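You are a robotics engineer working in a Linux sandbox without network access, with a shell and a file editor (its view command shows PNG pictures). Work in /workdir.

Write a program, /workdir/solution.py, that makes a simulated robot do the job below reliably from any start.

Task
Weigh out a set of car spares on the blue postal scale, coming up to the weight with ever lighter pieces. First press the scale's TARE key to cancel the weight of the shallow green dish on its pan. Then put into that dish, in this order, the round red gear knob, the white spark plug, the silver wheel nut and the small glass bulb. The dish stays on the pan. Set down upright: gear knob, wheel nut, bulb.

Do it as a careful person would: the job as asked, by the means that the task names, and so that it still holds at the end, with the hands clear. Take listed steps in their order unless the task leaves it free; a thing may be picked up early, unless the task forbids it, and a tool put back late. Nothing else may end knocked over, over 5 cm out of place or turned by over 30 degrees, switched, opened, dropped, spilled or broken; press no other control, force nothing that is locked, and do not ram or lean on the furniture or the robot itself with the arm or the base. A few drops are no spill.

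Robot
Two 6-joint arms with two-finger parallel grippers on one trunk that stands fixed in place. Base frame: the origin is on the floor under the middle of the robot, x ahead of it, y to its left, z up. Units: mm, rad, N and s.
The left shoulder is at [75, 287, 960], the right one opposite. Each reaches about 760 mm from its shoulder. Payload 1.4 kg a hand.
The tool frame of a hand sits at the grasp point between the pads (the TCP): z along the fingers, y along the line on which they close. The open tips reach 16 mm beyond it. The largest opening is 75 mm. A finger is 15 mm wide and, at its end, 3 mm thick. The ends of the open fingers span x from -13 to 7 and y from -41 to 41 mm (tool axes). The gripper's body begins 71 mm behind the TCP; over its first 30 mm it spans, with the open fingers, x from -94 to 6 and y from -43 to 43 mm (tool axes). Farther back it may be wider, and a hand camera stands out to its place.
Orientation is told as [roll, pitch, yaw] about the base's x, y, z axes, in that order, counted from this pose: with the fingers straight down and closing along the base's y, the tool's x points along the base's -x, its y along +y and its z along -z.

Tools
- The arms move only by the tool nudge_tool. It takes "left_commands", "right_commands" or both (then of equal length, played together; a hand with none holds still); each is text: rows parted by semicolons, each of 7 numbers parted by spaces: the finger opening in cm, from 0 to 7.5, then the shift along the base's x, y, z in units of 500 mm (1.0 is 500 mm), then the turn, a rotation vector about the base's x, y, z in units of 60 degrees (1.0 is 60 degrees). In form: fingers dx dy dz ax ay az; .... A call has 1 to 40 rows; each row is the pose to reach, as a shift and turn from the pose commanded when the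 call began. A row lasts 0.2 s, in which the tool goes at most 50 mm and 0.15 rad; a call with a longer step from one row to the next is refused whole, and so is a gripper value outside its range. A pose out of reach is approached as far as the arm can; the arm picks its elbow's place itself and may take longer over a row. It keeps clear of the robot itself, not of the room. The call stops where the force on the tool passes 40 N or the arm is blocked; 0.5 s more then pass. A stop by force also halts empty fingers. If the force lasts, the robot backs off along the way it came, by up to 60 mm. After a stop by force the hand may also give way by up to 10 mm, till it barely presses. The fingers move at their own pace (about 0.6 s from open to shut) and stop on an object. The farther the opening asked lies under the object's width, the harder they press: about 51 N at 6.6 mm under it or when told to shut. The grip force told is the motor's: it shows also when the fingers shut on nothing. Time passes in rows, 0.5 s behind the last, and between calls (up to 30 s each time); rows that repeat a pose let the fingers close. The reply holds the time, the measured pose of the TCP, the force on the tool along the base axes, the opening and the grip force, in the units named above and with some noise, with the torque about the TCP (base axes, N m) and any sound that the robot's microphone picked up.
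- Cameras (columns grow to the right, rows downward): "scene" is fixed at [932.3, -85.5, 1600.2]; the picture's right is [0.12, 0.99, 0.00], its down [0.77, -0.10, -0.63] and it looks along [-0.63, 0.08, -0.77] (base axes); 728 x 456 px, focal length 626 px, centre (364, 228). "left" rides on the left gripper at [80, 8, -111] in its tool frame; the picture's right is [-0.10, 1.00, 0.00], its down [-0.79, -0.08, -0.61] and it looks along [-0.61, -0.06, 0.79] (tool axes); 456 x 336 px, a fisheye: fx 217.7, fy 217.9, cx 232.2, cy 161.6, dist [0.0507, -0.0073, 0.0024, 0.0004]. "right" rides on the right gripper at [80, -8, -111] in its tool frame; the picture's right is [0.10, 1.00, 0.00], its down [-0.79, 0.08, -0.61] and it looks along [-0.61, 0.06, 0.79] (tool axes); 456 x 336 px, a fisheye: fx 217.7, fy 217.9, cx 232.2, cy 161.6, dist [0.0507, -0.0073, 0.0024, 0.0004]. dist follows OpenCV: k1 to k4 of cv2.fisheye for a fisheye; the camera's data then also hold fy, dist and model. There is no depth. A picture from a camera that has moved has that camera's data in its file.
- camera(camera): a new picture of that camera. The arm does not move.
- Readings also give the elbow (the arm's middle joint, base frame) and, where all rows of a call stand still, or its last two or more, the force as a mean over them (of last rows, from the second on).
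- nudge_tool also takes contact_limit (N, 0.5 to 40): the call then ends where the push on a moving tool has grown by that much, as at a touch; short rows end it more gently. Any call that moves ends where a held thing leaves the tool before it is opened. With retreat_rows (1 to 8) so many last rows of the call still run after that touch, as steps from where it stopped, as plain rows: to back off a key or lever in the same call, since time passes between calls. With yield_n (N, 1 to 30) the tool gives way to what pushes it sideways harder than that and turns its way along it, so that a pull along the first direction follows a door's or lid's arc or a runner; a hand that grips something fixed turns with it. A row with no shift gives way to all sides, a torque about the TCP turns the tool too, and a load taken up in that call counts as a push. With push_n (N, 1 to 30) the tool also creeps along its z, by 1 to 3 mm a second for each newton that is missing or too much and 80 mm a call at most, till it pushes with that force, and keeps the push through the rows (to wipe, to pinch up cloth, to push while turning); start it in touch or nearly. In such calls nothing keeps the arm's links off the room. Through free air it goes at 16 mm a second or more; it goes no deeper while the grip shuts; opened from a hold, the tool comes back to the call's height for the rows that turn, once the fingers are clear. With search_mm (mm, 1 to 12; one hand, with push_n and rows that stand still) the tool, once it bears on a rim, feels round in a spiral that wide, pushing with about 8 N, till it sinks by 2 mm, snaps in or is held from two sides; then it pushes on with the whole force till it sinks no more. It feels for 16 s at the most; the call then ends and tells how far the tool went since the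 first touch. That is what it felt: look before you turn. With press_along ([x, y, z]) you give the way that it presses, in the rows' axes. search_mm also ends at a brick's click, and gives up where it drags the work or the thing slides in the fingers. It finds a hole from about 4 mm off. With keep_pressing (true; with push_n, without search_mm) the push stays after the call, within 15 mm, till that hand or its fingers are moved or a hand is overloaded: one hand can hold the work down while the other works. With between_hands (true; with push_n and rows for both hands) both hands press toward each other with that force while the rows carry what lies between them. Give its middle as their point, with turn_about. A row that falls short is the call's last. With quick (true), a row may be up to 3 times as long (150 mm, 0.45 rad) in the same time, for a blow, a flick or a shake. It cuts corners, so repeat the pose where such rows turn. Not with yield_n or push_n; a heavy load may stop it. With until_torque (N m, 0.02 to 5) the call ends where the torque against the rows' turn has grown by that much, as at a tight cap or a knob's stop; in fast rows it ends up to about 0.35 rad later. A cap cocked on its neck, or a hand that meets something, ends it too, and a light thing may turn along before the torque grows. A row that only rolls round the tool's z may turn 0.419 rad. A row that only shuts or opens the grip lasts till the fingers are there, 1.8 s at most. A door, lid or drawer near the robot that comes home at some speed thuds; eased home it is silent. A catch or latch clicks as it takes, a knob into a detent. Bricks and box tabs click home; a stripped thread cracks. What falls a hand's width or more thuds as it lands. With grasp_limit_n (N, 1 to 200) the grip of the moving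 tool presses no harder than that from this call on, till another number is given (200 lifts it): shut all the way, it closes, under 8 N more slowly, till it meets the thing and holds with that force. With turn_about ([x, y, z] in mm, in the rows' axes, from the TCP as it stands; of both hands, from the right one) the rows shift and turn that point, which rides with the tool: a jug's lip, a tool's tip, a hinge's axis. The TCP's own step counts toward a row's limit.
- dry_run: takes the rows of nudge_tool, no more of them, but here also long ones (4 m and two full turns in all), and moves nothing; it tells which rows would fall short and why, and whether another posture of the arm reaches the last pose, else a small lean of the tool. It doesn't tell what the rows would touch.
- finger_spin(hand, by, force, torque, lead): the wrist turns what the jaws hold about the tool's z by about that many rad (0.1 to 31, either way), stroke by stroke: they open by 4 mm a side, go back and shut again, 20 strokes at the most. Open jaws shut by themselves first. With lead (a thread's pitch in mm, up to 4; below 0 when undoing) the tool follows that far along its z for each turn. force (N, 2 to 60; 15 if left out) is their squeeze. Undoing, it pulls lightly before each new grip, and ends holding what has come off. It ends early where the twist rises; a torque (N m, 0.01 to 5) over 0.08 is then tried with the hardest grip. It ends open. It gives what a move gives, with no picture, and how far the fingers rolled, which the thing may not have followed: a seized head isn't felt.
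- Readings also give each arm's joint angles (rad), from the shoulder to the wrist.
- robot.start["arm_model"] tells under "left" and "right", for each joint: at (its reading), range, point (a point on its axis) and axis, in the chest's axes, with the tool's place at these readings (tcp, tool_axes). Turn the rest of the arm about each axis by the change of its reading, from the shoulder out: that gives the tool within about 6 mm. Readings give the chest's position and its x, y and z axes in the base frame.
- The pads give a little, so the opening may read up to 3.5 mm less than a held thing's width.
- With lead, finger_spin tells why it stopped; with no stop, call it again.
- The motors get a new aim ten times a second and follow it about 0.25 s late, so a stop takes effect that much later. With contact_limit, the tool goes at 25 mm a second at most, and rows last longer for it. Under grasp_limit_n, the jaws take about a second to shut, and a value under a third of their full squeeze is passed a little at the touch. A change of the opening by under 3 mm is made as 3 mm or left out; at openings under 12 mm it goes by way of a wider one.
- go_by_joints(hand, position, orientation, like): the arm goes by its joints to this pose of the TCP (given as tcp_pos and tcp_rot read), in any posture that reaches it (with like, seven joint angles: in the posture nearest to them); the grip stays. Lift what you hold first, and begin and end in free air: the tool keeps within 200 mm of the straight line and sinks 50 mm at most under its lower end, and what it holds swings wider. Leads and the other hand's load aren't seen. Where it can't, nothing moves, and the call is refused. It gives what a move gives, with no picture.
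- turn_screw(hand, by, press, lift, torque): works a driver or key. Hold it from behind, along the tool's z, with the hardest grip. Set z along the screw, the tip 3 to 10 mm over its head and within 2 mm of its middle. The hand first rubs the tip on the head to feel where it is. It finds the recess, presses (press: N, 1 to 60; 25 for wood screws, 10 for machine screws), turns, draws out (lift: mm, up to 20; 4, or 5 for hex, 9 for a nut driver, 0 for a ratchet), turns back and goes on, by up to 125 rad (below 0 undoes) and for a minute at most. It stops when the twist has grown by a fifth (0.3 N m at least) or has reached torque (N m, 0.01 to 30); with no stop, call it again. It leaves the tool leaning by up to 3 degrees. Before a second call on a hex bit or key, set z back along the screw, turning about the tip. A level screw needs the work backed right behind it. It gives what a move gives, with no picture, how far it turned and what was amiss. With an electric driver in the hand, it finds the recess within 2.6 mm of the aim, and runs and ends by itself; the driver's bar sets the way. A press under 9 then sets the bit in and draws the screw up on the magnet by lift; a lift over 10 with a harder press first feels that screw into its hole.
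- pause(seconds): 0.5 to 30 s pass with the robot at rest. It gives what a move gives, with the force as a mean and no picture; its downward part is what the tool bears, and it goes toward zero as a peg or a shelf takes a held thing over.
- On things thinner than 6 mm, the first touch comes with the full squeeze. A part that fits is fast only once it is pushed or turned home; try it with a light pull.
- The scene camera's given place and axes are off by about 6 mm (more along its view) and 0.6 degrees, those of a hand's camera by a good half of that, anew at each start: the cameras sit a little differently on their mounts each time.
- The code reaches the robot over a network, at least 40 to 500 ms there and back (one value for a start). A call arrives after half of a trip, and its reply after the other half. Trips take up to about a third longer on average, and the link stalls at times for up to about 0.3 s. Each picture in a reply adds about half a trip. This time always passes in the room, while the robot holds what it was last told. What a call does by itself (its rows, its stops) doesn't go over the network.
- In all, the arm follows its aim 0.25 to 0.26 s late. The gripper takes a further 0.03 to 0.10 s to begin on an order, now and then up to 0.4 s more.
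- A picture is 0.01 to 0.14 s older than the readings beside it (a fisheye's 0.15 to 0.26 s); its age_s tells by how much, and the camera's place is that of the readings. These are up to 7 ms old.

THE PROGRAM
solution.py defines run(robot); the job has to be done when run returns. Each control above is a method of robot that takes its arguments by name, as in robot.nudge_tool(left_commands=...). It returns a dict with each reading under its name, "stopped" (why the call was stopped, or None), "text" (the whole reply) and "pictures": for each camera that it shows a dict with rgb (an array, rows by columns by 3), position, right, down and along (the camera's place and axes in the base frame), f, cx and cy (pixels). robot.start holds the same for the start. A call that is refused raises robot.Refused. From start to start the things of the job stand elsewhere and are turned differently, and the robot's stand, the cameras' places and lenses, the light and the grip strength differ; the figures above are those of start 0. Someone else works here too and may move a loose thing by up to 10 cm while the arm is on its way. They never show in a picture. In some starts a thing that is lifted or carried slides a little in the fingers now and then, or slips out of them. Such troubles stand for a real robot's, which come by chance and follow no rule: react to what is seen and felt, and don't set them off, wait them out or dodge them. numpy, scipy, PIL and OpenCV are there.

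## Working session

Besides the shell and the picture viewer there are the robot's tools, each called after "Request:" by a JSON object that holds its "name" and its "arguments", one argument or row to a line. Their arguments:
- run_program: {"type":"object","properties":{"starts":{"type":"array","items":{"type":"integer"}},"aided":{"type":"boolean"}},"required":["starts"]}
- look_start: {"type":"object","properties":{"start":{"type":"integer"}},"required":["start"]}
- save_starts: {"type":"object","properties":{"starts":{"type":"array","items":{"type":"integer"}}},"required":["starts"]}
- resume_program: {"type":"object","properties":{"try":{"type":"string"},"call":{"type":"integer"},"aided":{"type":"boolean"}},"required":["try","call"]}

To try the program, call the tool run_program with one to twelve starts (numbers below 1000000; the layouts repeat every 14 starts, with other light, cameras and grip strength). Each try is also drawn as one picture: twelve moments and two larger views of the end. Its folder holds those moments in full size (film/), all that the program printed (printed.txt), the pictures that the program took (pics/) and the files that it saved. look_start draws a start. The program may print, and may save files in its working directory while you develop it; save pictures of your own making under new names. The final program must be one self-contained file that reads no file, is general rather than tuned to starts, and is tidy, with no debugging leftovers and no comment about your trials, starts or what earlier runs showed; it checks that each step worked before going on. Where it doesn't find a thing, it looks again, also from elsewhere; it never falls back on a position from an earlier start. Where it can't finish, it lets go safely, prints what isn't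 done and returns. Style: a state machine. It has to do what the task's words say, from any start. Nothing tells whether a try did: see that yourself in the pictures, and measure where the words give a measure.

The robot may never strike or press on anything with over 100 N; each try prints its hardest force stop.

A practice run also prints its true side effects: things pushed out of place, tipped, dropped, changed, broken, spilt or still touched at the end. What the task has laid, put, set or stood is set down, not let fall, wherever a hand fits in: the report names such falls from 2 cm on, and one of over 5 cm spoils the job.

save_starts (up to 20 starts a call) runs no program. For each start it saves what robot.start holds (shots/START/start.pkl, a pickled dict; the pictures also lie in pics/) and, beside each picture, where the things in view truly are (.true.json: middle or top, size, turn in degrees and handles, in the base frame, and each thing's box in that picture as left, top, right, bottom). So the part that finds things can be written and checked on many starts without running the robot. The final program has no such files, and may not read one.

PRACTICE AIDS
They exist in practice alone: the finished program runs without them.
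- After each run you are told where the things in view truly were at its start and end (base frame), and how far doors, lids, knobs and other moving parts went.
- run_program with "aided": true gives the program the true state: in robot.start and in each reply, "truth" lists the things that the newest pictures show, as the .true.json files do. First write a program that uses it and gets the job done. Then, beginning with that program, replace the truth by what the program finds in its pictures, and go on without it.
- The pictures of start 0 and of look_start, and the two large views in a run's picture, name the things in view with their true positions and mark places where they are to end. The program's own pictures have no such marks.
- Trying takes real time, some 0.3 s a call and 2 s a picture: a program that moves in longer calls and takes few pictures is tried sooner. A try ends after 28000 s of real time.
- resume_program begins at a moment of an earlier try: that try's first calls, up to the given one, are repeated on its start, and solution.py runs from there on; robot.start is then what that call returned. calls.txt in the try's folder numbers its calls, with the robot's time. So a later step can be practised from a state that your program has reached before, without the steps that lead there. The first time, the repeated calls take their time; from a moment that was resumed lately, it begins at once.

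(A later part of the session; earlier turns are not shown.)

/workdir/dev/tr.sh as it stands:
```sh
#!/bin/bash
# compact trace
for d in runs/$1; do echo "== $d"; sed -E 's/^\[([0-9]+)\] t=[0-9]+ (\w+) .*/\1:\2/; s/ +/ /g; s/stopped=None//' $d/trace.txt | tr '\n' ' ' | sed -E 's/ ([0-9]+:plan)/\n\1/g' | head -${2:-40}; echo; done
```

Request:
{"name": "run_program", "arguments": {
  "starts": [23,24,25,26,27,28,29,30,31,32,33,34],
  "aided": true
}}

```text
start 23: the program ran to its end; ended at 281 s after 138 calls; force stops 0; side effects: none; picture: runs/020_start23/film.png
truly, at the start (base frame, mm): postal scale tare key middle [410.0, -53.0, 809.0], slid to -0.0 (shut 0.0, open 3.0); gear knob middle [382.0, -218.0, 804.0], turned 89.0 degrees; coin dish top [521.0, 8.0, 819.0], turned 3.0 degrees; spark plug middle [536.0, -325.0, 789.0], turned -80.0 degrees; wheel nut middle [407.0, 171.0, 793.0], turned -90.0 degrees; tail lamp bulb middle [419.0, 302.0, 790.0], turned 169.0 degrees; postal scale middle [493.0, 6.0, 798.0], turned -87.0 degrees; coin dish middle [521.0, 8.0, 822.0], turned 3.0 degrees; rubber stamp middle [672.0, -94.0, 819.0], turned -87.0 degrees
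truly, at the end (base frame, mm): postal scale tare key middle [410.0, -53.0, 809.0], slid to -0.0 (shut 0.0, open 3.0); gear knob middle [580.0, 2.0, 844.0], turned 149.0 degrees; coin dish top [521.0, 8.0, 819.0], turned 3.0 degrees; spark plug middle [505.0, -25.0, 829.0], turned -91.0 degrees; wheel nut middle [530.0, 25.0, 833.0], turned -105.0 degrees; tail lamp bulb middle [485.0, 21.0, 830.0], turned 60.0 degrees; envelope middle [672.0, 357.0, 782.0], turned -91.0 degrees; postal scale middle [493.0, 6.0, 798.0], turned -87.0 degrees; coin dish middle [521.0, 8.0, 822.0], turned 3.0 degrees
truly, parts that move: postal scale tare key slides from 0 (shut) to 3 (open) mm: -0 at the start, -0 to 3 on the way, -0 at the end; postage meter print key slides from 0 (shut) to 3 (open) mm: -0 at the start, -0 to -0 on the way, -0 at the end; postage meter rate key slides from 0 (shut) to 3 (open) mm: -0 at the start, -0 to -0 on the way, -0 at the end
Done.

start 24: the program ran to its end; ended at 348 s after 153 calls; force stops 0; side effects: none; picture: runs/020_start24/film.png
truly, at the start (base frame, mm): postal scale tare key middle [420.0, -87.0, 809.0], slid to -0.0 (shut 0.0, open 3.0); gear knob middle [530.0, -215.0, 804.0], turned -160.0 degrees; coin dish top [537.0, -40.0, 819.0], turned -4.0 degrees; spark plug middle [437.0, -321.0, 789.0], turned 50.0 degrees; wheel nut middle [408.0, 201.0, 793.0], turned -65.0 degrees; tail lamp bulb middle [532.0, 122.0, 790.0], turned 120.0 degrees; postal scale middle [510.0, -38.0, 798.0], turned -94.0 degrees; coin dish middle [537.0, -40.0, 822.0], turned -4.0 degrees; rubber stamp middle [674.0, -160.0, 819.0], turned -94.0 degrees
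truly, at the end (base frame, mm): postal scale tare key middle [420.0, -87.0, 809.0], slid to -0.0 (shut 0.0, open 3.0); gear knob middle [584.0, -32.0, 844.0], turned -145.0 degrees; coin dish top [537.0, -40.0, 819.0], turned -4.0 degrees; spark plug middle [492.0, -34.0, 829.0], turned 166.0 degrees; wheel nut middle [532.0, -21.0, 833.0], turned -75.0 degrees; tail lamp bulb middle [540.0, -66.0, 830.0], turned 45.0 degrees; postal scale middle [510.0, -38.0, 798.0], turned -94.0 degrees; coin dish middle [537.0, -40.0, 822.0], turned -4.0 degrees; rubber stamp middle [674.0, -160.0, 819.0], turned -94.0 degrees; envelope middle [730.0, 287.0, 782.0], turned -98.0 degrees
truly, parts that move: postal scale tare key slides from 0 (shut) to 3 (open) mm: -0 at the start, -0 to 3 on the way, -0 at the end; postage meter print key slides from 0 (shut) to 3 (open) mm: -0 at the start, -0 to -0 on the way, -0 at the end; postage meter rate key slides from 0 (shut) to 3 (open) mm: -0 at the start, -0 to -0 on the way, -0 at the end
descend: the spark plug is not where it was
Done.

start 25: the program ran to its end; ended at 296 s after 144 calls; force stops 0; side effects: none; picture: runs/020_start25/film.png
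truly, at the start (base frame, mm): postal scale tare key middle [438.0, -24.0, 809.0], slid to -0.0 (shut 0.0, open 3.0); gear knob middle [412.0, -253.0, 804.0], turned 70.0 degrees; coin dish top [549.0, 36.0, 819.0], turned 3.0 degrees; spark plug middle [607.0, -190.0, 789.0], turned 49.0 degrees; wheel nut middle [428.0, 322.0, 793.0], turned 92.0 degrees; tail lamp bulb middle [592.0, 274.0, 790.0], turned -103.0 degrees; postal scale middle [522.0, 35.0, 798.0], turned -87.0 degrees; coin dish middle [549.0, 36.0, 822.0], turned 3.0 degrees; rubber stamp middle [699.0, -67.0, 819.0], turned -87.0 degrees
truly, at the end (base frame, mm): postal scale tare key middle [438.0, -24.0, 809.0], slid to -0.0 (shut 0.0, open 3.0); gear knob middle [500.0, 26.0, 844.0], turned 84.0 degrees; coin dish top [549.0, 36.0, 819.0], turned 3.0 degrees; spark plug middle [576.0, 8.0, 829.0], turned 91.0 degrees; wheel nut middle [612.0, 57.0, 833.0], turned 103.0 degrees; tail lamp bulb middle [567.0, 57.0, 830.0], turned -104.0 degrees; postal scale middle [522.0, 35.0, 798.0], turned -87.0 degrees; coin dish middle [549.0, 36.0, 822.0], turned 3.0 degrees; envelope middle [703.0, 384.0, 782.0], turned -91.0 degrees
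truly, parts that move: postal scale tare key slides from 0 (shut) to 3 (open) mm: -0 at the start, -0 to 3 on the way, -0 at the end; postage meter print key slides from 0 (shut) to 3 (open) mm: -0 at the start, -0 to -0 on the way, -0 at the end; postage meter rate key slides from 0 (shut) to 3 (open) mm: -0 at the start, -0 to -0 on the way, -0 at the end
descend: the spark plug is not where it was
Done.

start 26: the program ran to its end; ended at 264 s after 125 calls; force stops 0; side effects: none; picture: runs/020_start26/film.png
truly, at the start (base frame, mm): postal scale tare key middle [389.0, 158.0, 809.0], slid to -0.0 (shut 0.0, open 3.0); gear knob middle [461.0, 51.0, 804.0], turned 43.0 degrees; coin dish top [443.0, 273.0, 819.0], turned 39.0 degrees; spark plug middle [612.0, 126.0, 789.0], turned -27.0 degrees; wheel nut middle [217.0, 409.0, 793.0], turned 40.0 degrees; tail lamp bulb middle [233.0, 468.0, 790.0], turned -117.0 degrees; coin dish middle [443.0, 273.0, 822.0], turned 39.0 degrees; postal scale middle [421.0, 255.0, 798.0], turned -51.0 degrees; envelope middle [524.0, 442.0, 782.0], turned -49.0 degrees; rubber stamp middle [624.0, 279.0, 819.0], turned -51.0 degrees; envelope middle [359.0, 644.0, 782.0], turned -55.0 degrees
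truly, at the end (base frame, mm): postal scale tare key middle [389.0, 158.0, 809.0], slid to -0.0 (shut 0.0, open 3.0); gear knob middle [399.0, 273.0, 844.0], turned 28.0 degrees; coin dish top [443.0, 273.0, 819.0], turned 39.0 degrees; spark plug middle [452.0, 295.0, 829.0], turned 165.0 degrees; wheel nut middle [421.0, 229.0, 833.0], turned -16.0 degrees; tail lamp bulb middle [490.0, 291.0, 830.0], turned 180.0 degrees; coin dish middle [443.0, 273.0, 822.0], turned 39.0 degrees; postal scale middle [421.0, 255.0, 798.0], turned -51.0 degrees; envelope middle [524.0, 442.0, 782.0], turned -49.0 degrees; rubber stamp middle [624.0, 279.0, 819.0], turned -51.0 degrees; envelope middle [359.0, 644.0, 782.0], turned -55.0 degrees
truly, parts that move: postal scale tare key slides from 0 (shut) to 3 (open) mm: -0 at the start, -0 to 3 on the way, -0 at the end; postage meter print key slides from 0 (shut) to 3 (open) mm: -0 at the start, -0 to -0 on the way, -0 at the end; postage meter rate key slides from 0 (shut) to 3 (open) mm: -0 at the start, -0 to -0 on the way, -0 at the end
Done.

start 27: the program ran to its end; ended at 263 s after 129 calls; force stops 0; side effects: none; picture: runs/020_start27/film.png
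truly, at the start (base frame, mm): postal scale tare key middle [437.0, -99.0, 809.0], slid to -0.0 (shut 0.0, open 3.0); gear knob middle [396.0, -328.0, 804.0], turned 21.0 degrees; coin dish top [554.0, -49.0, 819.0], turned -2.0 degrees; spark plug middle [613.0, -364.0, 789.0], turned 17.0 degrees; wheel nut middle [548.0, 99.0, 793.0], turned -42.0 degrees; tail lamp bulb middle [625.0, 228.0, 790.0], turned -42.0 degrees; postal scale middle [526.0, -47.0, 798.0], turned -92.0 degrees; coin dish middle [554.0, -49.0, 822.0], turned -2.0 degrees; rubber stamp middle [694.0, -165.0, 819.0], turned -92.0 degrees
truly, at the end (base frame, mm): postal scale tare key middle [437.0, -99.0, 809.0], slid to -0.0 (shut 0.0, open 3.0); gear knob middle [511.0, -72.0, 844.0], turned 81.0 degrees; coin dish top [553.0, -49.0, 819.0], turned -2.0 degrees; spark plug middle [598.0, -48.0, 829.0], turned 151.0 degrees; wheel nut middle [512.0, -22.0, 833.0], turned -75.0 degrees; tail lamp bulb middle [547.0, -27.0, 830.0], turned -150.0 degrees; postal scale middle [526.0, -47.0, 798.0], turned -92.0 degrees; coin dish middle [553.0, -49.0, 822.0], turned -2.0 degrees; rubber stamp middle [694.0, -165.0, 819.0], turned -92.0 degrees
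truly, parts that move: postal scale tare key slides from 0 (shut) to 3 (open) mm: -0 at the start, -0 to 3 on the way, -0 at the end; postage meter print key slides from 0 (shut) to 3 (open) mm: -0 at the start, -0 to -0 on the way, -0 at the end; postage meter rate key slides from 0 (shut) to 3 (open) mm: -0 at the start, -0 to -0 on the way, -0 at the end
Done.

start 28: the program ran to its end; ended at 284 s after 136 calls; force stops 0; side effects: none; picture: runs/020_start28/film.png
truly, at the start (base frame, mm): postal scale tare key middle [410.0, -78.0, 809.0], slid to -0.0 (shut 0.0, open 3.0); gear knob middle [457.0, -282.0, 804.0], turned -74.0 degrees; coin dish top [523.0, -21.0, 819.0], turned 1.0 degrees; spark plug middle [524.0, -333.0, 789.0], turned -171.0 degrees; wheel nut middle [382.0, 277.0, 793.0], turned -122.0 degrees; tail lamp bulb middle [504.0, 308.0, 790.0], turned 75.0 degrees; postal scale middle [495.0, -22.0, 798.0], turned -89.0 degrees; coin dish middle [523.0, -21.0, 822.0], turned 1.0 degrees; envelope middle [691.0, 63.0, 782.0], turned -87.0 degrees; rubber stamp middle [670.0, -128.0, 819.0], turned -89.0 degrees
truly, at the end (base frame, mm): postal scale tare key middle [410.0, -78.0, 809.0], slid to -0.0 (shut 0.0, open 3.0); gear knob middle [576.0, -19.0, 844.0], turned -59.0 degrees; coin dish top [523.0, -21.0, 819.0], turned 1.0 degrees; spark plug middle [506.0, 9.0, 829.0], turned -90.0 degrees; wheel nut middle [471.0, -40.0, 833.0], turned -121.0 degrees; tail lamp bulb middle [520.0, -44.0, 830.0], turned 61.0 degrees; postal scale middle [495.0, -22.0, 798.0], turned -89.0 degrees; coin dish middle [523.0, -21.0, 822.0], turned 1.0 degrees; envelope middle [685.0, 323.0, 782.0], turned -93.0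 degrees; rubber stamp middle [670.0, -128.0, 819.0], turned -89.0 degrees
truly, parts that move: postal scale tare key slides from 0 (shut) to 3 (open) mm: -0 at the start, -0 to 3 on the way, -0 at the end; postage meter print key slides from 0 (shut) to 3 (open) mm: -0 at the start, -0 to -0 on the way, -0 at the end
Done.

start 29: the program ran to its end; ended at 271 s after 140 calls; force stops 0; side effects: none; picture: runs/020_start29/film.png
truly, at the start (base frame, mm): postal scale tare key middle [428.0, -89.0, 809.0], slid to -0.0 (shut 0.0, open 3.0); gear knob middle [514.0, -207.0, 804.0], turned -4.0 degrees; coin dish top [539.0, -27.0, 819.0], turned 3.0 degrees; spark plug middle [435.0, -241.0, 789.0], turned 22.0 degrees; wheel nut middle [410.0, 206.0, 793.0], turned 153.0 degrees; tail lamp bulb middle [489.0, 155.0, 790.0], turned 111.0 degrees; postal scale middle [511.0, -29.0, 798.0], turned -87.0 degrees; coin dish middle [539.0, -27.0, 822.0], turned 3.0 degrees; rubber stamp middle [690.0, -128.0, 819.0], turned -87.0 degrees; envelope middle [704.0, 63.0, 782.0], turned -85.0 degrees
truly, at the end (base frame, mm): postal scale tare key middle [428.0, -89.0, 809.0], slid to -0.0 (shut 0.0, open 3.0); gear knob middle [586.0, -10.0, 844.0], turned 11.0 degrees; coin dish top [539.0, -27.0, 819.0], turned 3.0 degrees; spark plug middle [519.0, -57.0, 829.0], turned 90.0 degrees; wheel nut middle [539.0, -5.0, 833.0], turned 166.0 degrees; tail lamp bulb middle [501.0, -17.0, 830.0], turned 45.0 degrees; postal scale middle [511.0, -29.0, 798.0], turned -87.0 degrees; coin dish middle [539.0, -27.0, 822.0], turned 3.0 degrees; envelope middle [688.0, 322.0, 782.0], turned -91.0 degrees; rubber stamp middle [690.0, -128.0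, 819.0], turned -87.0 degrees
truly, parts that move: postal scale tare key slides from 0 (shut) to 3 (open) mm: -0 at the start, -0 to 3 on the way, -0 at the end; postage meter print key slides from 0 (shut) to 3 (open) mm: -0 at the start, -0 to -0 on the way, -0 at the end; postage meter rate key slides from 0 (shut) to 3 (open) mm: -0 at the start, -0 to -0 on the way, -0 at the end
Done.

start 30: the program ran to its end; ended at 244 s after 105 calls; force stops 0; side effects: none; picture: runs/020_start30/film.png
truly, at the start (base frame, mm): postal scale tare key middle [475.0, -63.0, 809.0], slid to -0.0 (shut 0.0, open 3.0); gear knob middle [552.0, -313.0, 804.0], turned 3.0 degrees; coin dish top [587.0, -5.0, 819.0], turned 1.0 degrees; spark plug middle [606.0, -154.0, 789.0], turned -39.0 degrees; wheel nut middle [511.0, 272.0, 793.0], turned -51.0 degrees; tail lamp bulb middle [567.0, 138.0, 790.0], turned 25.0 degrees; postal scale middle [560.0, -6.0, 798.0], turned -89.0 degrees; coin dish middle [587.0, -5.0, 822.0], turned 1.0 degrees
truly, at the end (base frame, mm): postal scale tare key middle [475.0, -63.0, 809.0], slid to -0.0 (shut 0.0, open 3.0); gear knob middle [645.0, -10.0, 844.0], turned 21.0 degrees; coin dish top [588.0, -5.0, 819.0], turned 1.0 degrees; spark plug middle [567.0, -24.0, 829.0], turned -61.0 degrees; wheel nut middle [544.0, 11.0, 833.0], turned -91.0 degrees; tail lamp bulb middle [567.0, 138.0, 790.0], turned 25.0 degrees; postal scale middle [560.0, -6.0, 798.0], turned -89.0 degrees; coin dish middle [588.0, -5.0, 822.0], turned 1.0 degrees
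truly, parts that move: postal scale tare key slides from 0 (shut) to 3 (open) mm: -0 at the start, -0 to 3 on the way, -0 at the end; postage meter print key slides from 0 (shut) to 3 (open) mm: -0 at the start, -0 to -0 on the way, -0 at the end
The bulb fell into the dish, and no hand fits in to set it down anew.
Done.

start 31: the program ran to its end; ended at 308 s after 136 calls; force stops 0; side effects: none; picture: runs/020_start31/film.png
truly, at the start (base frame, mm): postal scale tare key middle [453.0, -86.0, 809.0], slid to -0.0 (shut 0.0, open 3.0); gear knob middle [485.0, -282.0, 804.0], turned -46.0 degrees; coin dish top [562.0, -22.0, 819.0], turned 5.0 degrees; spark plug middle [627.0, -232.0, 789.0], turned 67.0 degrees; wheel nut middle [429.0, 262.0, 793.0], turned -2.0 degrees; tail lamp bulb middle [515.0, 219.0, 790.0], turned -17.0 degrees; postal scale middle [534.0, -24.0, 798.0], turned -85.0 degrees; coin dish middle [562.0, -22.0, 822.0], turned 5.0 degrees
truly, at the end (base frame, mm): postal scale tare key middle [453.0, -86.0, 809.0], slid to -0.0 (shut 0.0, open 3.0); gear knob middle [520.0, -49.0, 844.0], turned 30.0 degrees; coin dish top [561.0, -23.0, 819.0], turned 5.0 degrees; spark plug middle [596.0, -24.0, 829.0], turned 135.0 degrees; wheel nut middle [508.0, 0.0, 833.0], turned -46.0 degrees; tail lamp bulb middle [556.0, -5.0, 830.0], turned -136.0 degrees; postal scale middle [534.0, -24.0, 798.0], turned -85.0 degrees; coin dish middle [561.0, -23.0, 822.0], turned 5.0 degrees; envelope middle [702.0, 331.0, 782.0], turned -89.0 degrees
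truly, parts that move: postal scale tare key slides from 0 (shut) to 3 (open) mm: -0 at the start, -0 to 3 on the way, -0 at the end; postage meter print key slides from 0 (shut) to 3 (open) mm: -0 at the start, -0 to -0 on the way, -0 at the end; postage meter rate key slides from 0 (shut) to 3 (open) mm: -0 at the start, -0 to -0 on the way, -0 at the end
Done.

start 32: the program ran to its end; ended at 272 s after 136 calls; force stops 0; side effects: none; picture: runs/020_start32/film.png
truly, at the start (base frame, mm): postal scale tare key middle [464.0, -158.0, 809.0], slid to -0.0 (shut 0.0, open 3.0); gear knob middle [522.0, -289.0, 804.0], turned -90.0 degrees; coin dish top [583.0, -114.0, 819.0], turned -5.0 degrees; spark plug middle [619.0, -379.0, 789.0], turned -1.0 degrees; wheel nut middle [514.0, 46.0, 793.0], turned 121.0 degrees; tail lamp bulb middle [553.0, 217.0, 790.0], turned -152.0 degrees; postal scale middle [555.0, -112.0, 798.0], turned -95.0 degrees; coin dish middle [583.0, -114.0, 822.0], turned -5.0 degrees; rubber stamp middle [717.0, -238.0, 819.0], turned -95.0 degrees
truly, at the end (base frame, mm): postal scale tare key middle [464.0, -158.0, 809.0], slid to -0.0 (shut 0.0, open 3.0); gear knob middle [627.0, -136.0, 844.0], turned -58.0 degrees; coin dish top [583.0, -114.0, 819.0], turned -5.0 degrees; spark plug middle [526.0, -104.0, 829.0], turned 1.0 degrees; wheel nut middle [562.0, -133.0, 833.0], turned 60.0 degrees; tail lamp bulb middle [585.0, -96.0, 830.0], turned -105.0 degrees; postal scale middle [555.0, -112.0, 798.0], turned -95.0 degrees; coin dish middle [583.0, -114.0, 822.0], turned -5.0 degrees; rubber stamp middle [717.0, -238.0, 819.0], turned -95.0 degrees
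truly, parts that move: postal scale tare key slides from 0 (shut) to 3 (open) mm: -0 at the start, -0 to 3 on the way, -0 at the end; postage meter print key slides from 0 (shut) to 3 (open) mm: -0 at the start, -0 to -0 on the way, -0 at the end
Done.

start 33: the program ran to its end; ended at 252 s after 127 calls; force stops 0; side effects: none; picture: runs/020_start33/film.png
truly, at the start (base frame, mm): postal scale tare key middle [492.0, -54.0, 809.0], slid to -0.0 (shut 0.0, open 3.0); gear knob middle [640.0, -182.0, 804.0], turned -45.0 degrees; coin dish top [601.0, 11.0, 819.0], turned 5.0 degrees; spark plug middle [534.0, -292.0, 789.0], turned -154.0 degrees; wheel nut middle [521.0, 242.0, 793.0], turned -18.0 degrees; tail lamp bulb middle [548.0, 168.0, 790.0], turned -127.0 degrees; postal scale middle [573.0, 9.0, 798.0], turned -85.0 degrees; coin dish middle [601.0, 11.0, 822.0], turned 5.0 degrees
truly, at the end (base frame, mm): postal scale tare key middle [492.0, -54.0, 809.0], slid to -0.0 (shut 0.0, open 3.0); gear knob middle [606.0, -13.0, 844.0], turned -1.0 degrees; coin dish top [601.0, 11.0, 819.0], turned 5.0 degrees; spark plug middle [578.0, 43.0, 829.0], turned -76.0 degrees; wheel nut middle [548.0, -8.0, 833.0], turned -1.0 degrees; tail lamp bulb middle [648.0, 38.0, 830.0], turned -136.0 degrees
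truly, parts that move: postal scale tare key slides from 0 (shut) to 3 (open) mm: -0 at the start, -0 to 3 on the way, -0 at the end; postage meter print key slides from 0 (shut) to 3 (open) mm: -0 at the start, -0 to -0 on the way, -0 at the end; postage meter rate key slides from 0 (shut) to 3 (open) mm: -0 at the start, -0 to -0 on the way, -0 at the end
Done.

start 34: the program ran to its end; ended at 294 s after 132 calls; force stops 0; side effects: none; picture: runs/020_start34/film.png
truly, at the start (base frame, mm): postal scale tare key middle [402.0, -47.0, 809.0], slid to -0.0 (shut 0.0, open 3.0); gear knob middle [453.0, -233.0, 804.0], turned -2.0 degrees; coin dish top [511.0, 18.0, 819.0], turned 5.0 degrees; spark plug middle [555.0, -200.0, 789.0], turned 170.0 degrees; wheel nut middle [430.0, 162.0, 793.0], turned 72.0 degrees; tail lamp bulb middle [394.0, 325.0, 790.0], turned -15.0 degrees; postal scale middle [484.0, 15.0, 798.0], turned -85.0 degrees; coin dish middle [511.0, 18.0, 822.0], turned 5.0 degrees; rubber stamp middle [665.0, -80.0, 819.0], turned -85.0 degrees
truly, at the end (base frame, mm): postal scale tare key middle [402.0, -47.0, 809.0], slid to -0.0 (shut 0.0, open 3.0); gear knob middle [481.0, -11.0, 844.0], turned 88.0 degrees; coin dish top [511.0, 18.0, 819.0], turned 5.0 degrees; spark plug middle [550.0, 10.0, 829.0], turned 148.0 degrees; wheel nut middle [462.0, 45.0, 833.0], turned -17.0 degrees; tail lamp bulb middle [515.0, 40.0, 830.0], turned -136.0 degrees; envelope middle [652.0, 371.0, 782.0], turned -89.0 degrees; coin dish middle [511.0, 18.0, 822.0], turned 5.0 degrees; postal scale middle [484.0, 15.0, 798.0], turned -85.0 degrees
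truly, parts that move: postal scale tare key slides from 0 (shut) to 3 (open) mm: -0 at the start, -0 to 3 on the way, -0 at the end; postage meter print key slides from 0 (shut) to 3 (open) mm: -0 at the start, -0 to -0 on the way, -0 at the end; postage meter rate key slides from 0 (shut) to 3 (open) mm: -0 at the start, -0 to -0 on the way, -0 at the end
Done.
```

```bash
cd /workdir && ls && wc -l src/*.py && dev/tr.sh '020*start30' 60
```

```text
__pycache__
build.sh
cache
dev
pics
runs
shots
solution.py
src
src_v015
src_v016
src_v017
start0
  213 src/a_shapes.py
  487 src/b_vision.py
  107 src/b_world.py
  301 src/c_arm.py
  323 src/d_plan.py
  361 src/e_job.py
 1792 total
== runs/020_start30
0:survey fit 0.83 fit None fit 0.76 fit 0.58 1:tare dish 0.86 dish 0.81 dish 0.84 display 60  ['heard: click'] dish 0.89 display 34
15:plan  r h0 l38 o75 [ 564. -323. 810.]>h15 l38 c5/6 at [ 44. -10. 30.] 15:approach fit 0.92 17:descend fit 0.93 miss  fit 0.86 miss [1.1 1.3 0. ] 24:close width 43.0 25:aim  r >h30 l38 c5/5 at [ 44. -10. 30.] 25:carry 28:set_down dish 0.8 dish 0.82 rest [ 9.3 2.3 18.8] 40:inspect fit 0.91 41:survey fit 0.82 fit None fit 0.84 fit 0.66
43:plan  r h50 l22 o46 [ 611. -176. 789.]>h30 l23 c1/2 at [-33. -20. 9.] 43:approach fit 0.78 45:descend fit 0.67 miss  fit 0.67 miss [0.7 2.8 1.2] 53:close width 14.6 54:aim  r >h30 l22 c1/2 at [-33. -20. 9.] 54:carry 57:set_down dish 0.97 dish 0.93 rest [ 1.1 -0.6 3.5] 68:inspect fit 0.74 69:survey fit 0.82 fit 0.4 fit 0.75 fit 0.65
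71:plan  l h15 l22 o50 [525. 247. 789.]>h-45 l30 c1/3 at [-44. 20. 10.] 71:approach dish 0.78
73:plan  l h15 l22 o50 [525. 247. 789.]>h-15 l22 c1/2 at [-55. 20. 9.] 73:approach fit 0.56 75:descend fit 0.69 miss  fit 0.78 miss [0.4 6.6 1.5] fit 0.71 miss [1.7 0.2 1.1] 89:close width 19.4 90:aim  l >h-30 l23 c1/1 at [-44. 20. 9.] 90:carry 92:set_down dish 0.75 dish 0.79 rest [-0.2 -1.6 -0.5] 102:inspect fit 0.65 103:survey fit 0.83 fit None fit 0.76 fit 0.67
105:plan The bulb fell into the dish, and no hand fits in to set it down anew.
105:plan 105:finish Done. 
```

```bash
cd /workdir && cat src/e_job.py
```

```text
# ---------------------------------------------------------------- the job

VIEWPOINTS = [(480, -220), (480, 220), (520, 0), (480, -420), (480, 420)]


class GiveUp(Exception):
    """The job cannot be finished."""


class Job:
    """The state machine: each state is a method that returns the next one."""

    def __init__(self, robot):
        self.robot = robot
        self.arms = [Arm(robot, side) for side in ("left", "right")]
        self.desk = Desk()
        self.planner = Planner(self.desk, self.arms)
        self.tries = Counter()
        self.tared = False
        self.placed = set()       # the spares that have been set down in the dish
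        self.arm = None           # the one at work; the other is parked
        self.kind = None          # the spare that is being dealt with
        self.setting = None       # the plan for it
        self.held = None          # its pose in the hand
        self.last_seen = {}       # where each spare was before it went missing

    def run(self):
        state = self.survey
        while state:
            try:
                state = state()
            except (Hindered, self.robot.Refused) as trouble:
                print(f"{state.__name__}: {trouble}")
                state = self.recover
            except GiveUp as reason:
                print(f"Giving up: {reason}")
                state = self.finish

    # -- what is known

    def undone(self):
        things = self.desk.things
        return [kind for kind in SPARES if not (
            kind in self.placed and kind in things and self.desk.in_place(kind, things[kind]))]

    def count(self, what, most):
        self.tries[what] += 1
        if self.tries[what] > most:
            raise GiveUp(f"too many tries to {what}")
        return self.tries[what]

    def grip_pose(self):
        return self.setting.grip.hand(self.desk.things[self.kind])

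    # -- seeing

    def look(self, sought=None):
        """A view from the working hand, blind to the spares in front of what is sought."""
        view, things = self.arm.look(), self.desk.things
        for kind in sorted(things, key=lambda kind: norm(things[kind].p - view.pose.p)):
            if kind is sought:
                break
            if view.visible(things[kind].place(kind.points)).any():
                view.hide(kind, things[kind], 3)
        if self.held:
            view.hide(self.kind, self.arm.pose.times(self.held), 3)
        return view

    def sight_dish(self, needed=True):
        """Correct the working hand's pose by the dish; returns the view."""
        view, dish = self.look(), self.desk.dish

        def fit(poses, covariance):
            state, covariance, share = fit_dish(view, dish, poses, covariance)
            print("dish", round(share, 2))
            return state if share > 0.4 else None, covariance

        seen = self.arm.fix(view, dish, (0.5, 0.4 * DEG), fit)
        if needed and not seen:
            raise Hindered("the dish is not where it was")
        self.desk.dish = seen or dish
        return view

    def spot(self, view):
        """Find the spare in a view from the working hand, near where it should be."""
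        kind, desk = self.kind, self.desk
        sighting = desk.find(view, kind, desk.things[kind].p, 150 if kind is KNOB else 35)
        if not sighting:
            self.last_seen[kind] = desk.things.pop(kind).p
            desk.misses.append((kind, self.last_seen[kind]))
            raise Hindered(f"the {kind.name} is not where it was")
        return sighting

    def sight_thing(self):
        """Correct the poses of hand and spare by one another; tells whether it has been moved."""
        arm, kind, known = self.arm, self.kind, self.desk.things[self.kind]
        view = self.look(kind)
        seen, resting = self.spot(view)
        moved = (norm(seen.p - known.p) > (20 if arm.landmark is known else 35)
                 or seen.R[:, 2] @ known.R[:, 2] < 0.9)

        def fit(poses, covariance):
            return fit_sighting(view, seen, poses, covariance, 0.008 if kind is KNOB else 0.04)

        self.desk.things[kind] = arm.fix(view, resting if moved else known,
                                         (20 if moved else 4, 30 * DEG), fit)
        return moved

    # -- moving

    def bulk(self, arm):
        """Spheres round a hand and what it holds."""
        spheres = hand_spheres(max(arm.width, arm.opening))
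        holding = self.held and arm is self.arm
        return np.vstack([self.kind.spheres(self.held), spheres]) if holding else spheres

    def travel(self, arm, goal):
        if self.desk.dish is None:
            return arm.move(goal)
        margin, pace = (20, 25) if self.held else (30, 45)
        arm.follow(route(arm, goal, self.bulk(arm), Surroundings(self.desk), margin), pace)

    def go_over(self, pose, shift):
        arm = self.arm
        self.travel(arm, hover(arm, pose, shift, self.bulk(arm), Surroundings(self.desk)))

    def park(self, arm):
        goal = Pose(np.array([330, 330 if arm.side == "left" else -330, 1000.0]), TOOL_DOWN)
        if norm(arm.pose.p - goal.p) > 40:
            self.travel(arm, goal)

    def overlook(self, place):
        """Go where the working hand's camera has a place in the middle of a wide view."""
        arm = self.arm
        R = tool_axes(arm.outward(place), np.arange(5, 71, 5) * DEG)
        p = place - R @ [-105, 0, 145]
        first = np.argmax(arm.inverse(p, R)[1] > 0.2)
        self.travel(arm, Pose(p[first], R[first]))

    def employ(self, arm):
        """Make this the working arm. If it is new, it takes its bearings, and True is returned."""
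        self.park(next(other for other in self.arms if other is not arm))
        self.arm, arm.opening = arm, OPEN
        if arm.landmark or not self.desk.dish:
            return False
        self.overlook(self.desk.dish.p)
        self.sight_dish()
        return True

    def draw_back(self):
        """Let go of what the fingers are shut on, and raise them clear of everything."""
        arm = self.arm
        if arm.holds():
            arm.set_fingers(min(OPEN, arm.width + 14))
        arm.rise(TABLE + 110 - arm.pose.p[2])

    # -- the states

    def survey(self):
        """With the hands out of the way, find the dish and the spares with the scene camera."""
        if self.arm:
            self.park(self.arm)
        view = View(self.robot.camera(camera="scene")["pictures"]["scene"])
        self.desk.survey(view)
        if self.desk.dish is None:
            return self.seek
        return self.plan if self.tared else self.tare

    def seek(self):
        """Look with a hand's camera, each time elsewhere, for what the scene camera misses."""
        desk, kind = self.desk, self.kind
        places = [np.array([x, y, DISH_FLOOR]) for x, y in VIEWPOINTS]
        attempt = self.count(f"find the {kind.name if kind else 'dish'}", 2 * len(places))
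        place = self.last_seen.pop(kind, places[attempt % len(places)])
        self.employ(min(self.arms, key=lambda arm: norm(arm.pivots[0] - place)))
        self.overlook(place)
        view = self.look(kind)
        if desk.dish is None:
            desk.dish = locate_dish(view)
        elif sighting := desk.find(view, kind, place, 170):
            desk.things[kind] = sighting[1]
        return self.survey

    def tare(self):
        """Press the TARE key with shut fingers, and see that the display then shows zero."""
        force = (10, 18, 28, 30, 30)[self.count("tare the scale", 5) - 1]
        if not (way := self.planner.key_press()):
            raise GiveUp("the TARE key is out of reach")
        (arm, R), desk = way, self.desk

        def over_key(height):
            tip = R @ FINGERTIP * [1, 1, 0] - UP * tip_depth(R, 0)
            return Pose(desk.dish.place(TARE_KEY) - tip + height * UP, R)

        self.employ(arm)
        self.go_over(over_key(0), 60 * UP)
        self.sight_dish()
        arm.set_fingers(0.0)
        arm.move(over_key(15), pace=15)
        print("display", read_display(self.sight_dish(needed=False), desk.dish))
        arm.move(over_key(3), pace=6)
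        arm.press(force)
        arm.move(over_key(25), tolerance=4)
        self.robot.pause(seconds=2)
        text = read_display(self.sight_dish(needed=False), desk.dish)
        if text is None or text > ZERO_TEXT:
            self.overlook(desk.dish.p)
            text = read_display(self.sight_dish(), desk.dish)
        print("display", text)
        self.tared = text is not None and text <= ZERO_TEXT
        return self.plan if self.tared else self.tare

    def plan(self):
        """Choose arm, grip and place for the next spare."""
        if not self.undone():
            return self.finish
        kind, *later = self.undone()
        self.kind = kind
        if kind not in self.desk.things:
            return self.seek
        self.count(f"plan for the {kind.name}", 20)
        self.setting = self.planner.choose(kind, self.planner.grips(kind), later)
        if self.setting:
            return self.approach
        if self.desk.in_place(kind, self.desk.things[kind]):
            print(f"The {kind.name} fell into the dish, and no hand fits in to set it down anew.")
            self.placed.add(kind)
            return self.plan
        self.count(f"get at the {kind.name}", 2)
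        self.last_seen[kind] = self.desk.things.pop(kind).p
        return self.seek

    def approach(self):
        """Go over the spare and look at it; plan anew if it is not as the plan took it to be."""
        if self.employ(self.setting.grip.arm):
            return self.plan
        planned = self.grip_pose()
        self.go_over(planned, 85 * unit(UP - planned.R[:, 2]))
        moved = self.sight_thing()
        turned = norm(turn_vector(self.grip_pose().R @ planned.R.T)) > 12 * DEG
        if moved or turned or self.kind not in self.undone():
            return self.plan
        return self.descend if self.arm.reaches(self.grip_pose()) else self.plan

    def descend(self):
        """Bring the open fingers round the spare, looking on the way."""
        arm, kind = self.arm, self.kind
        self.planner.failed.append(self.grip_pose())
        arm.set_fingers(self.setting.grip.opening)
        arm.come_down(self.grip_pose(), [54, 32 if kind is KNOB else 25])
        for attempt in range(5):
            if self.sight_thing():
                self.draw_back()
                return self.plan
            goal = self.grip_pose()
            miss = np.abs((arm.pose.p - goal.p) @ attitude(bearing(goal.R[:, 1])))
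            print("miss", miss.round(1) if attempt else "")
            if (miss < np.array([1 if kind is KNOB else 2, 2.5, 3.5]) + 0.5 * attempt).all():
                return self.close
            if kind is KNOB:
                arm.move(goal, pace=8, tolerance=1.5)
            else:
                arm.touch_down(goal, 20)
                arm.rests_on(self.desk.level_at(self.desk.things[kind].p))
        raise Hindered(f"the fingers do not line up with the {kind.name}")

    def close(self):
        """Grip the spare, and feel that it is between the pads."""
        arm, kind = self.arm, self.kind
        arm.set_fingers(0.0, kind.force)
        print("width", arm.width)
        if abs(arm.width - kind.width) > 5:
            self.desk.upset.add(kind)
            raise Hindered(f"the fingers closed to {arm.width:.0f} mm on the {kind.name}")
        self.planner.failed.pop()
        self.placed.discard(kind)
        held = arm.pose.inverse().times(self.desk.take(kind))
        squared = turn_about([0.0, 1.0, 0.0], np.arctan2(held.R[0, 2], held.R[2, 2]))
        self.held = Pose(held.p * [1, 0, 1], held.R if kind is KNOB else squared)
        self.tries["set it down"], self.planner.blocked = 0, []
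        return self.aim

    def aim(self):
        """Choose the place for the spare as it lies in the hand; failing that, its old one."""
        grip, (before, _) = replace(self.setting.grip, held=self.held), self.desk.taken[self.kind]
        later = [kind for kind in self.undone() if kind is not self.kind]
        self.setting = (
            self.count("set it down", 7) < 5 and self.planner.choose(self.kind, [grip], later)
            or Setting(grip, grip.hand(before), self.desk.level_at(before.p), grip.opening))
        return self.carry

    def carry(self):
        """Lift the spare and take it over its place."""
        arm = self.arm
        arm.rise(min(20, DISH_FLOOR + 90 - arm.pose.p[2]))
        arm.check_hold()
        self.travel(arm, swing_start(arm, self.setting.hand, self.bulk(arm), Surroundings(self.desk)))
        arm.check_hold()
        return self.set_down

    def set_down(self):
        """Lower the spare till it rests, let go and draw back."""
        arm, kind, setting = self.arm, self.kind, self.setting
        if setting.level > TABLE:
            self.sight_dish()
            if not arm.reaches(setting.hand) and setting.cost:
                return self.aim
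            arm.come_down(setting.hand, [40, 14])
            self.sight_dish(needed=False)
        arm.touch_down(setting.hand, 30)
        print("rest", (arm.pose.p - setting.hand.p).round(1))
        arm.check_hold()
        self.desk.things[kind] = self.desk.at_rest(kind, arm.pose.times(self.held))
        self.held = None
        self.placed.add(kind)
        arm.set_fingers(setting.opening)
        arm.rise(45)
        return self.inspect

    def inspect(self):
        """See from close by how the spare has come to rest."""
        self.desk.things[self.kind] = self.spot(self.look(self.kind))[1]
        return self.survey

    def recover(self):
        """Draw back; then aim anew if the spare is still held, or else look at everything again."""
        arm = self.arm
        self.count("recover", 36 if self.held else 30)
        if self.held and arm.holds():
            short = arm.pose.p - self.setting.hand.p
            if norm(short) < 35 and short[2] > 0:
                # If it is held up at a second place too, the spare has slid down in the fingers.
                if self.planner.blocked:
                    self.held = self.held.shifted(-short[2] * UP @ arm.pose.R)
                self.planner.blocked.append(arm.pose.p)
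            return self.aim
        if self.held:
            self.desk.upset.add(self.kind)
            self.last_seen[self.kind] = np.r_[arm.pose.p[:2], self.desk.level_at(arm.pose.p)]
            self.held = None
        if arm:
            self.draw_back()
        return self.survey

    def finish(self):
        """Set down what may still be held, take the hands away, and tell what is not done."""
        steps = [partial(self.arm.sink, TABLE)] if self.held else []
        steps += [self.draw_back] if self.arm else []
        for step in steps + [partial(self.park, arm) for arm in self.arms]:
            try:
                step()
            except (Hindered, self.robot.Refused) as trouble:
                print(f"finish: {trouble}")
        undone = ["tare"] * (not self.tared) + [kind.name for kind in self.undone()]
        print("Not done: " + ", ".join(undone) if undone else "Done.")


def run(robot):
    Job(robot).run()
```

```bash
cd /workdir && cat src/b_world.py
```

```text
# ---------------------------------------------------------------- what is where

class Desk:
    """What is known of the scale and the spares, and how pictures add to it."""

    def __init__(self):
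        self.dish = None
        self.bare = None        # places where the table is free
        self.things = {}        # the pose of each spare that has been found, unless it is held
        self.upset = set()      # the spares that may have fallen, or fallen over
        self.misses = []        # (spare, place) where a closer look did not find it
        self.overview = None    # the scene camera's last view
        self.taken = {}         # for each spare that was gripped: its pose, and that view, before

    def level_at(self, points):
        """The height of what a thing at each of these places rests on."""
        x, y, _ = np.moveaxis(self.dish.local(points), -1, 0)
        return np.select([(abs(x) < 82) & (abs(y) < 57), (abs(x) < 86) & (abs(y) < 101),
                          (abs(x + 28) < 113) & (abs(y) < 86)], [DISH_FLOOR, PAN, DECK], TABLE)

    def at_rest(self, kind, seen):
        """A spare's pose, with the height and the tilt at which it rests there."""
        tilt, height = kind.rest(seen)
        place = np.r_[seen.p[:2], self.level_at(seen.p) + height]
        return Pose(place, attitude(kind.yaw(seen), tilt))

    def in_place(self, kind, pose):
        ends = pose.place(np.outer(kind.ends, UP))
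        return kind.right_way_up(pose) and (self.level_at(ends) == DISH_FLOOR).all()

    def guesses(self, view, kind, level, near, reach):
        """Where the colours suggest a spare on a level."""
        def allowed(points):
            x, y, _ = np.moveaxis(self.dish.local(points), -1, 0)
            in_front = self.level_at(view.on_level(view.project(points), PAN))
            return ((self.level_at(points) == level) & ((level >= PAN) | (in_front < PAN))
                    & (x > -210) & (x < (400 if kind in self.upset else 190)) & (abs(y) < 560)
                    & (near is None or norm((points - near)[..., :2]) < reach))

        return search(view, kind, level, allowed)

    def find(self, view, kind, near=None, reach=None):
        """Seek a spare, all over a view or within reach of a place.

        Returns the pose that the view shows and the one at which it must rest, or None.
        """
        known, upset = self.things.get(kind), kind in self.upset
        guesses = [known] if known and view.visible(known.p) else []
        for level in (TABLE, DISH_FLOOR, PAN, DECK)[:4 if upset else 2]:
            guesses += self.guesses(view, kind, level, near, reach)
        best, highest = None, (0.43 if view.fisheye else 0.39) + 0.06 * (upset and not known)
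        for guess in guesses:
            if known and min(known.R[2, 2], guess.R[2, 2]) > 0.8:
                guess = Pose(guess.p, known.R)
            seen, score = fit_resting(view, kind, guess, upset)
            level = self.level_at(guess.p)
            score -= 0.05 * (level in (PAN, DECK))
            if known:
                score += 0.08 - 0.12 * ramp(norm(guess.p - known.p), 15, 45)
            else:
                score -= 0.04 * sum(other is kind and norm(place - guess.p) < 25
                                    for other, place in self.misses)
            if score > highest:
                place = view.on_level(view.project(seen.p), level + kind.rest(seen)[1])
                best, highest = (seen, self.at_rest(kind, Pose(place, seen.R))), score
        print("fit", round(highest, 2) if best else None)
        return best

    def take(self, kind):
        """Take note that a spare has been gripped; returns where it was."""
        self.taken[kind] = self.things[kind], self.overview
        return self.things.pop(kind)

    def narrowed(self, view, kind):
        """For a spare that got lost: the view of its old place and of what has changed since."""
        if kind in self.things or kind not in self.taken:
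            return view
        pose, earlier = self.taken[kind]
        mask = view.changes(earlier)
        mask[view.cover(self.dish.place(DISPLAY[1]), 6)] = 0
        old_place = view.cover(pose.place(kind.points), 6)
        return view.only(np.where(old_place, np.maximum(view.maps["metal"], mask / 2), mask))

    def survey(self, view):
        """Bring what is known up to date by a view of the whole desk."""
        dish = locate_dish(view)
        if dish and (self.dish is None or norm(dish.p - self.dish.p) > 12):
            self.dish = dish
        if self.dish is None:
            return
        x, y = grid(np.arange(-170, 71, 40), np.arange(-360, 361, 60))
        spots = self.dish.place(np.c_[x, y, np.full(len(x), TABLE - DISH_FLOOR)])
        all_round = spots[:, None] + lathe([(0, 25), (0, 50)], 12)
        self.bare = spots[np.all((view.look_up("ground", all_round, 0) > 0.5)
                                 & (self.level_at(all_round) == TABLE), 1)]
        self.overview = view
        for kind in (KNOB, BULB, PLUG, NUT):
            sighting, known = self.find(self.narrowed(view, kind), kind), self.things.get(kind)
            if sighting:
                seen, pose = sighting
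                view.hide(kind, seen, 2)
                # What a hand's camera has seen from close by is the more exact.
                if (not known or norm(pose.p - known.p) > 15 + kind.berth
                        or kind.right_way_up(known) and not kind.right_way_up(pose)):
                    self.things[kind] = pose
```

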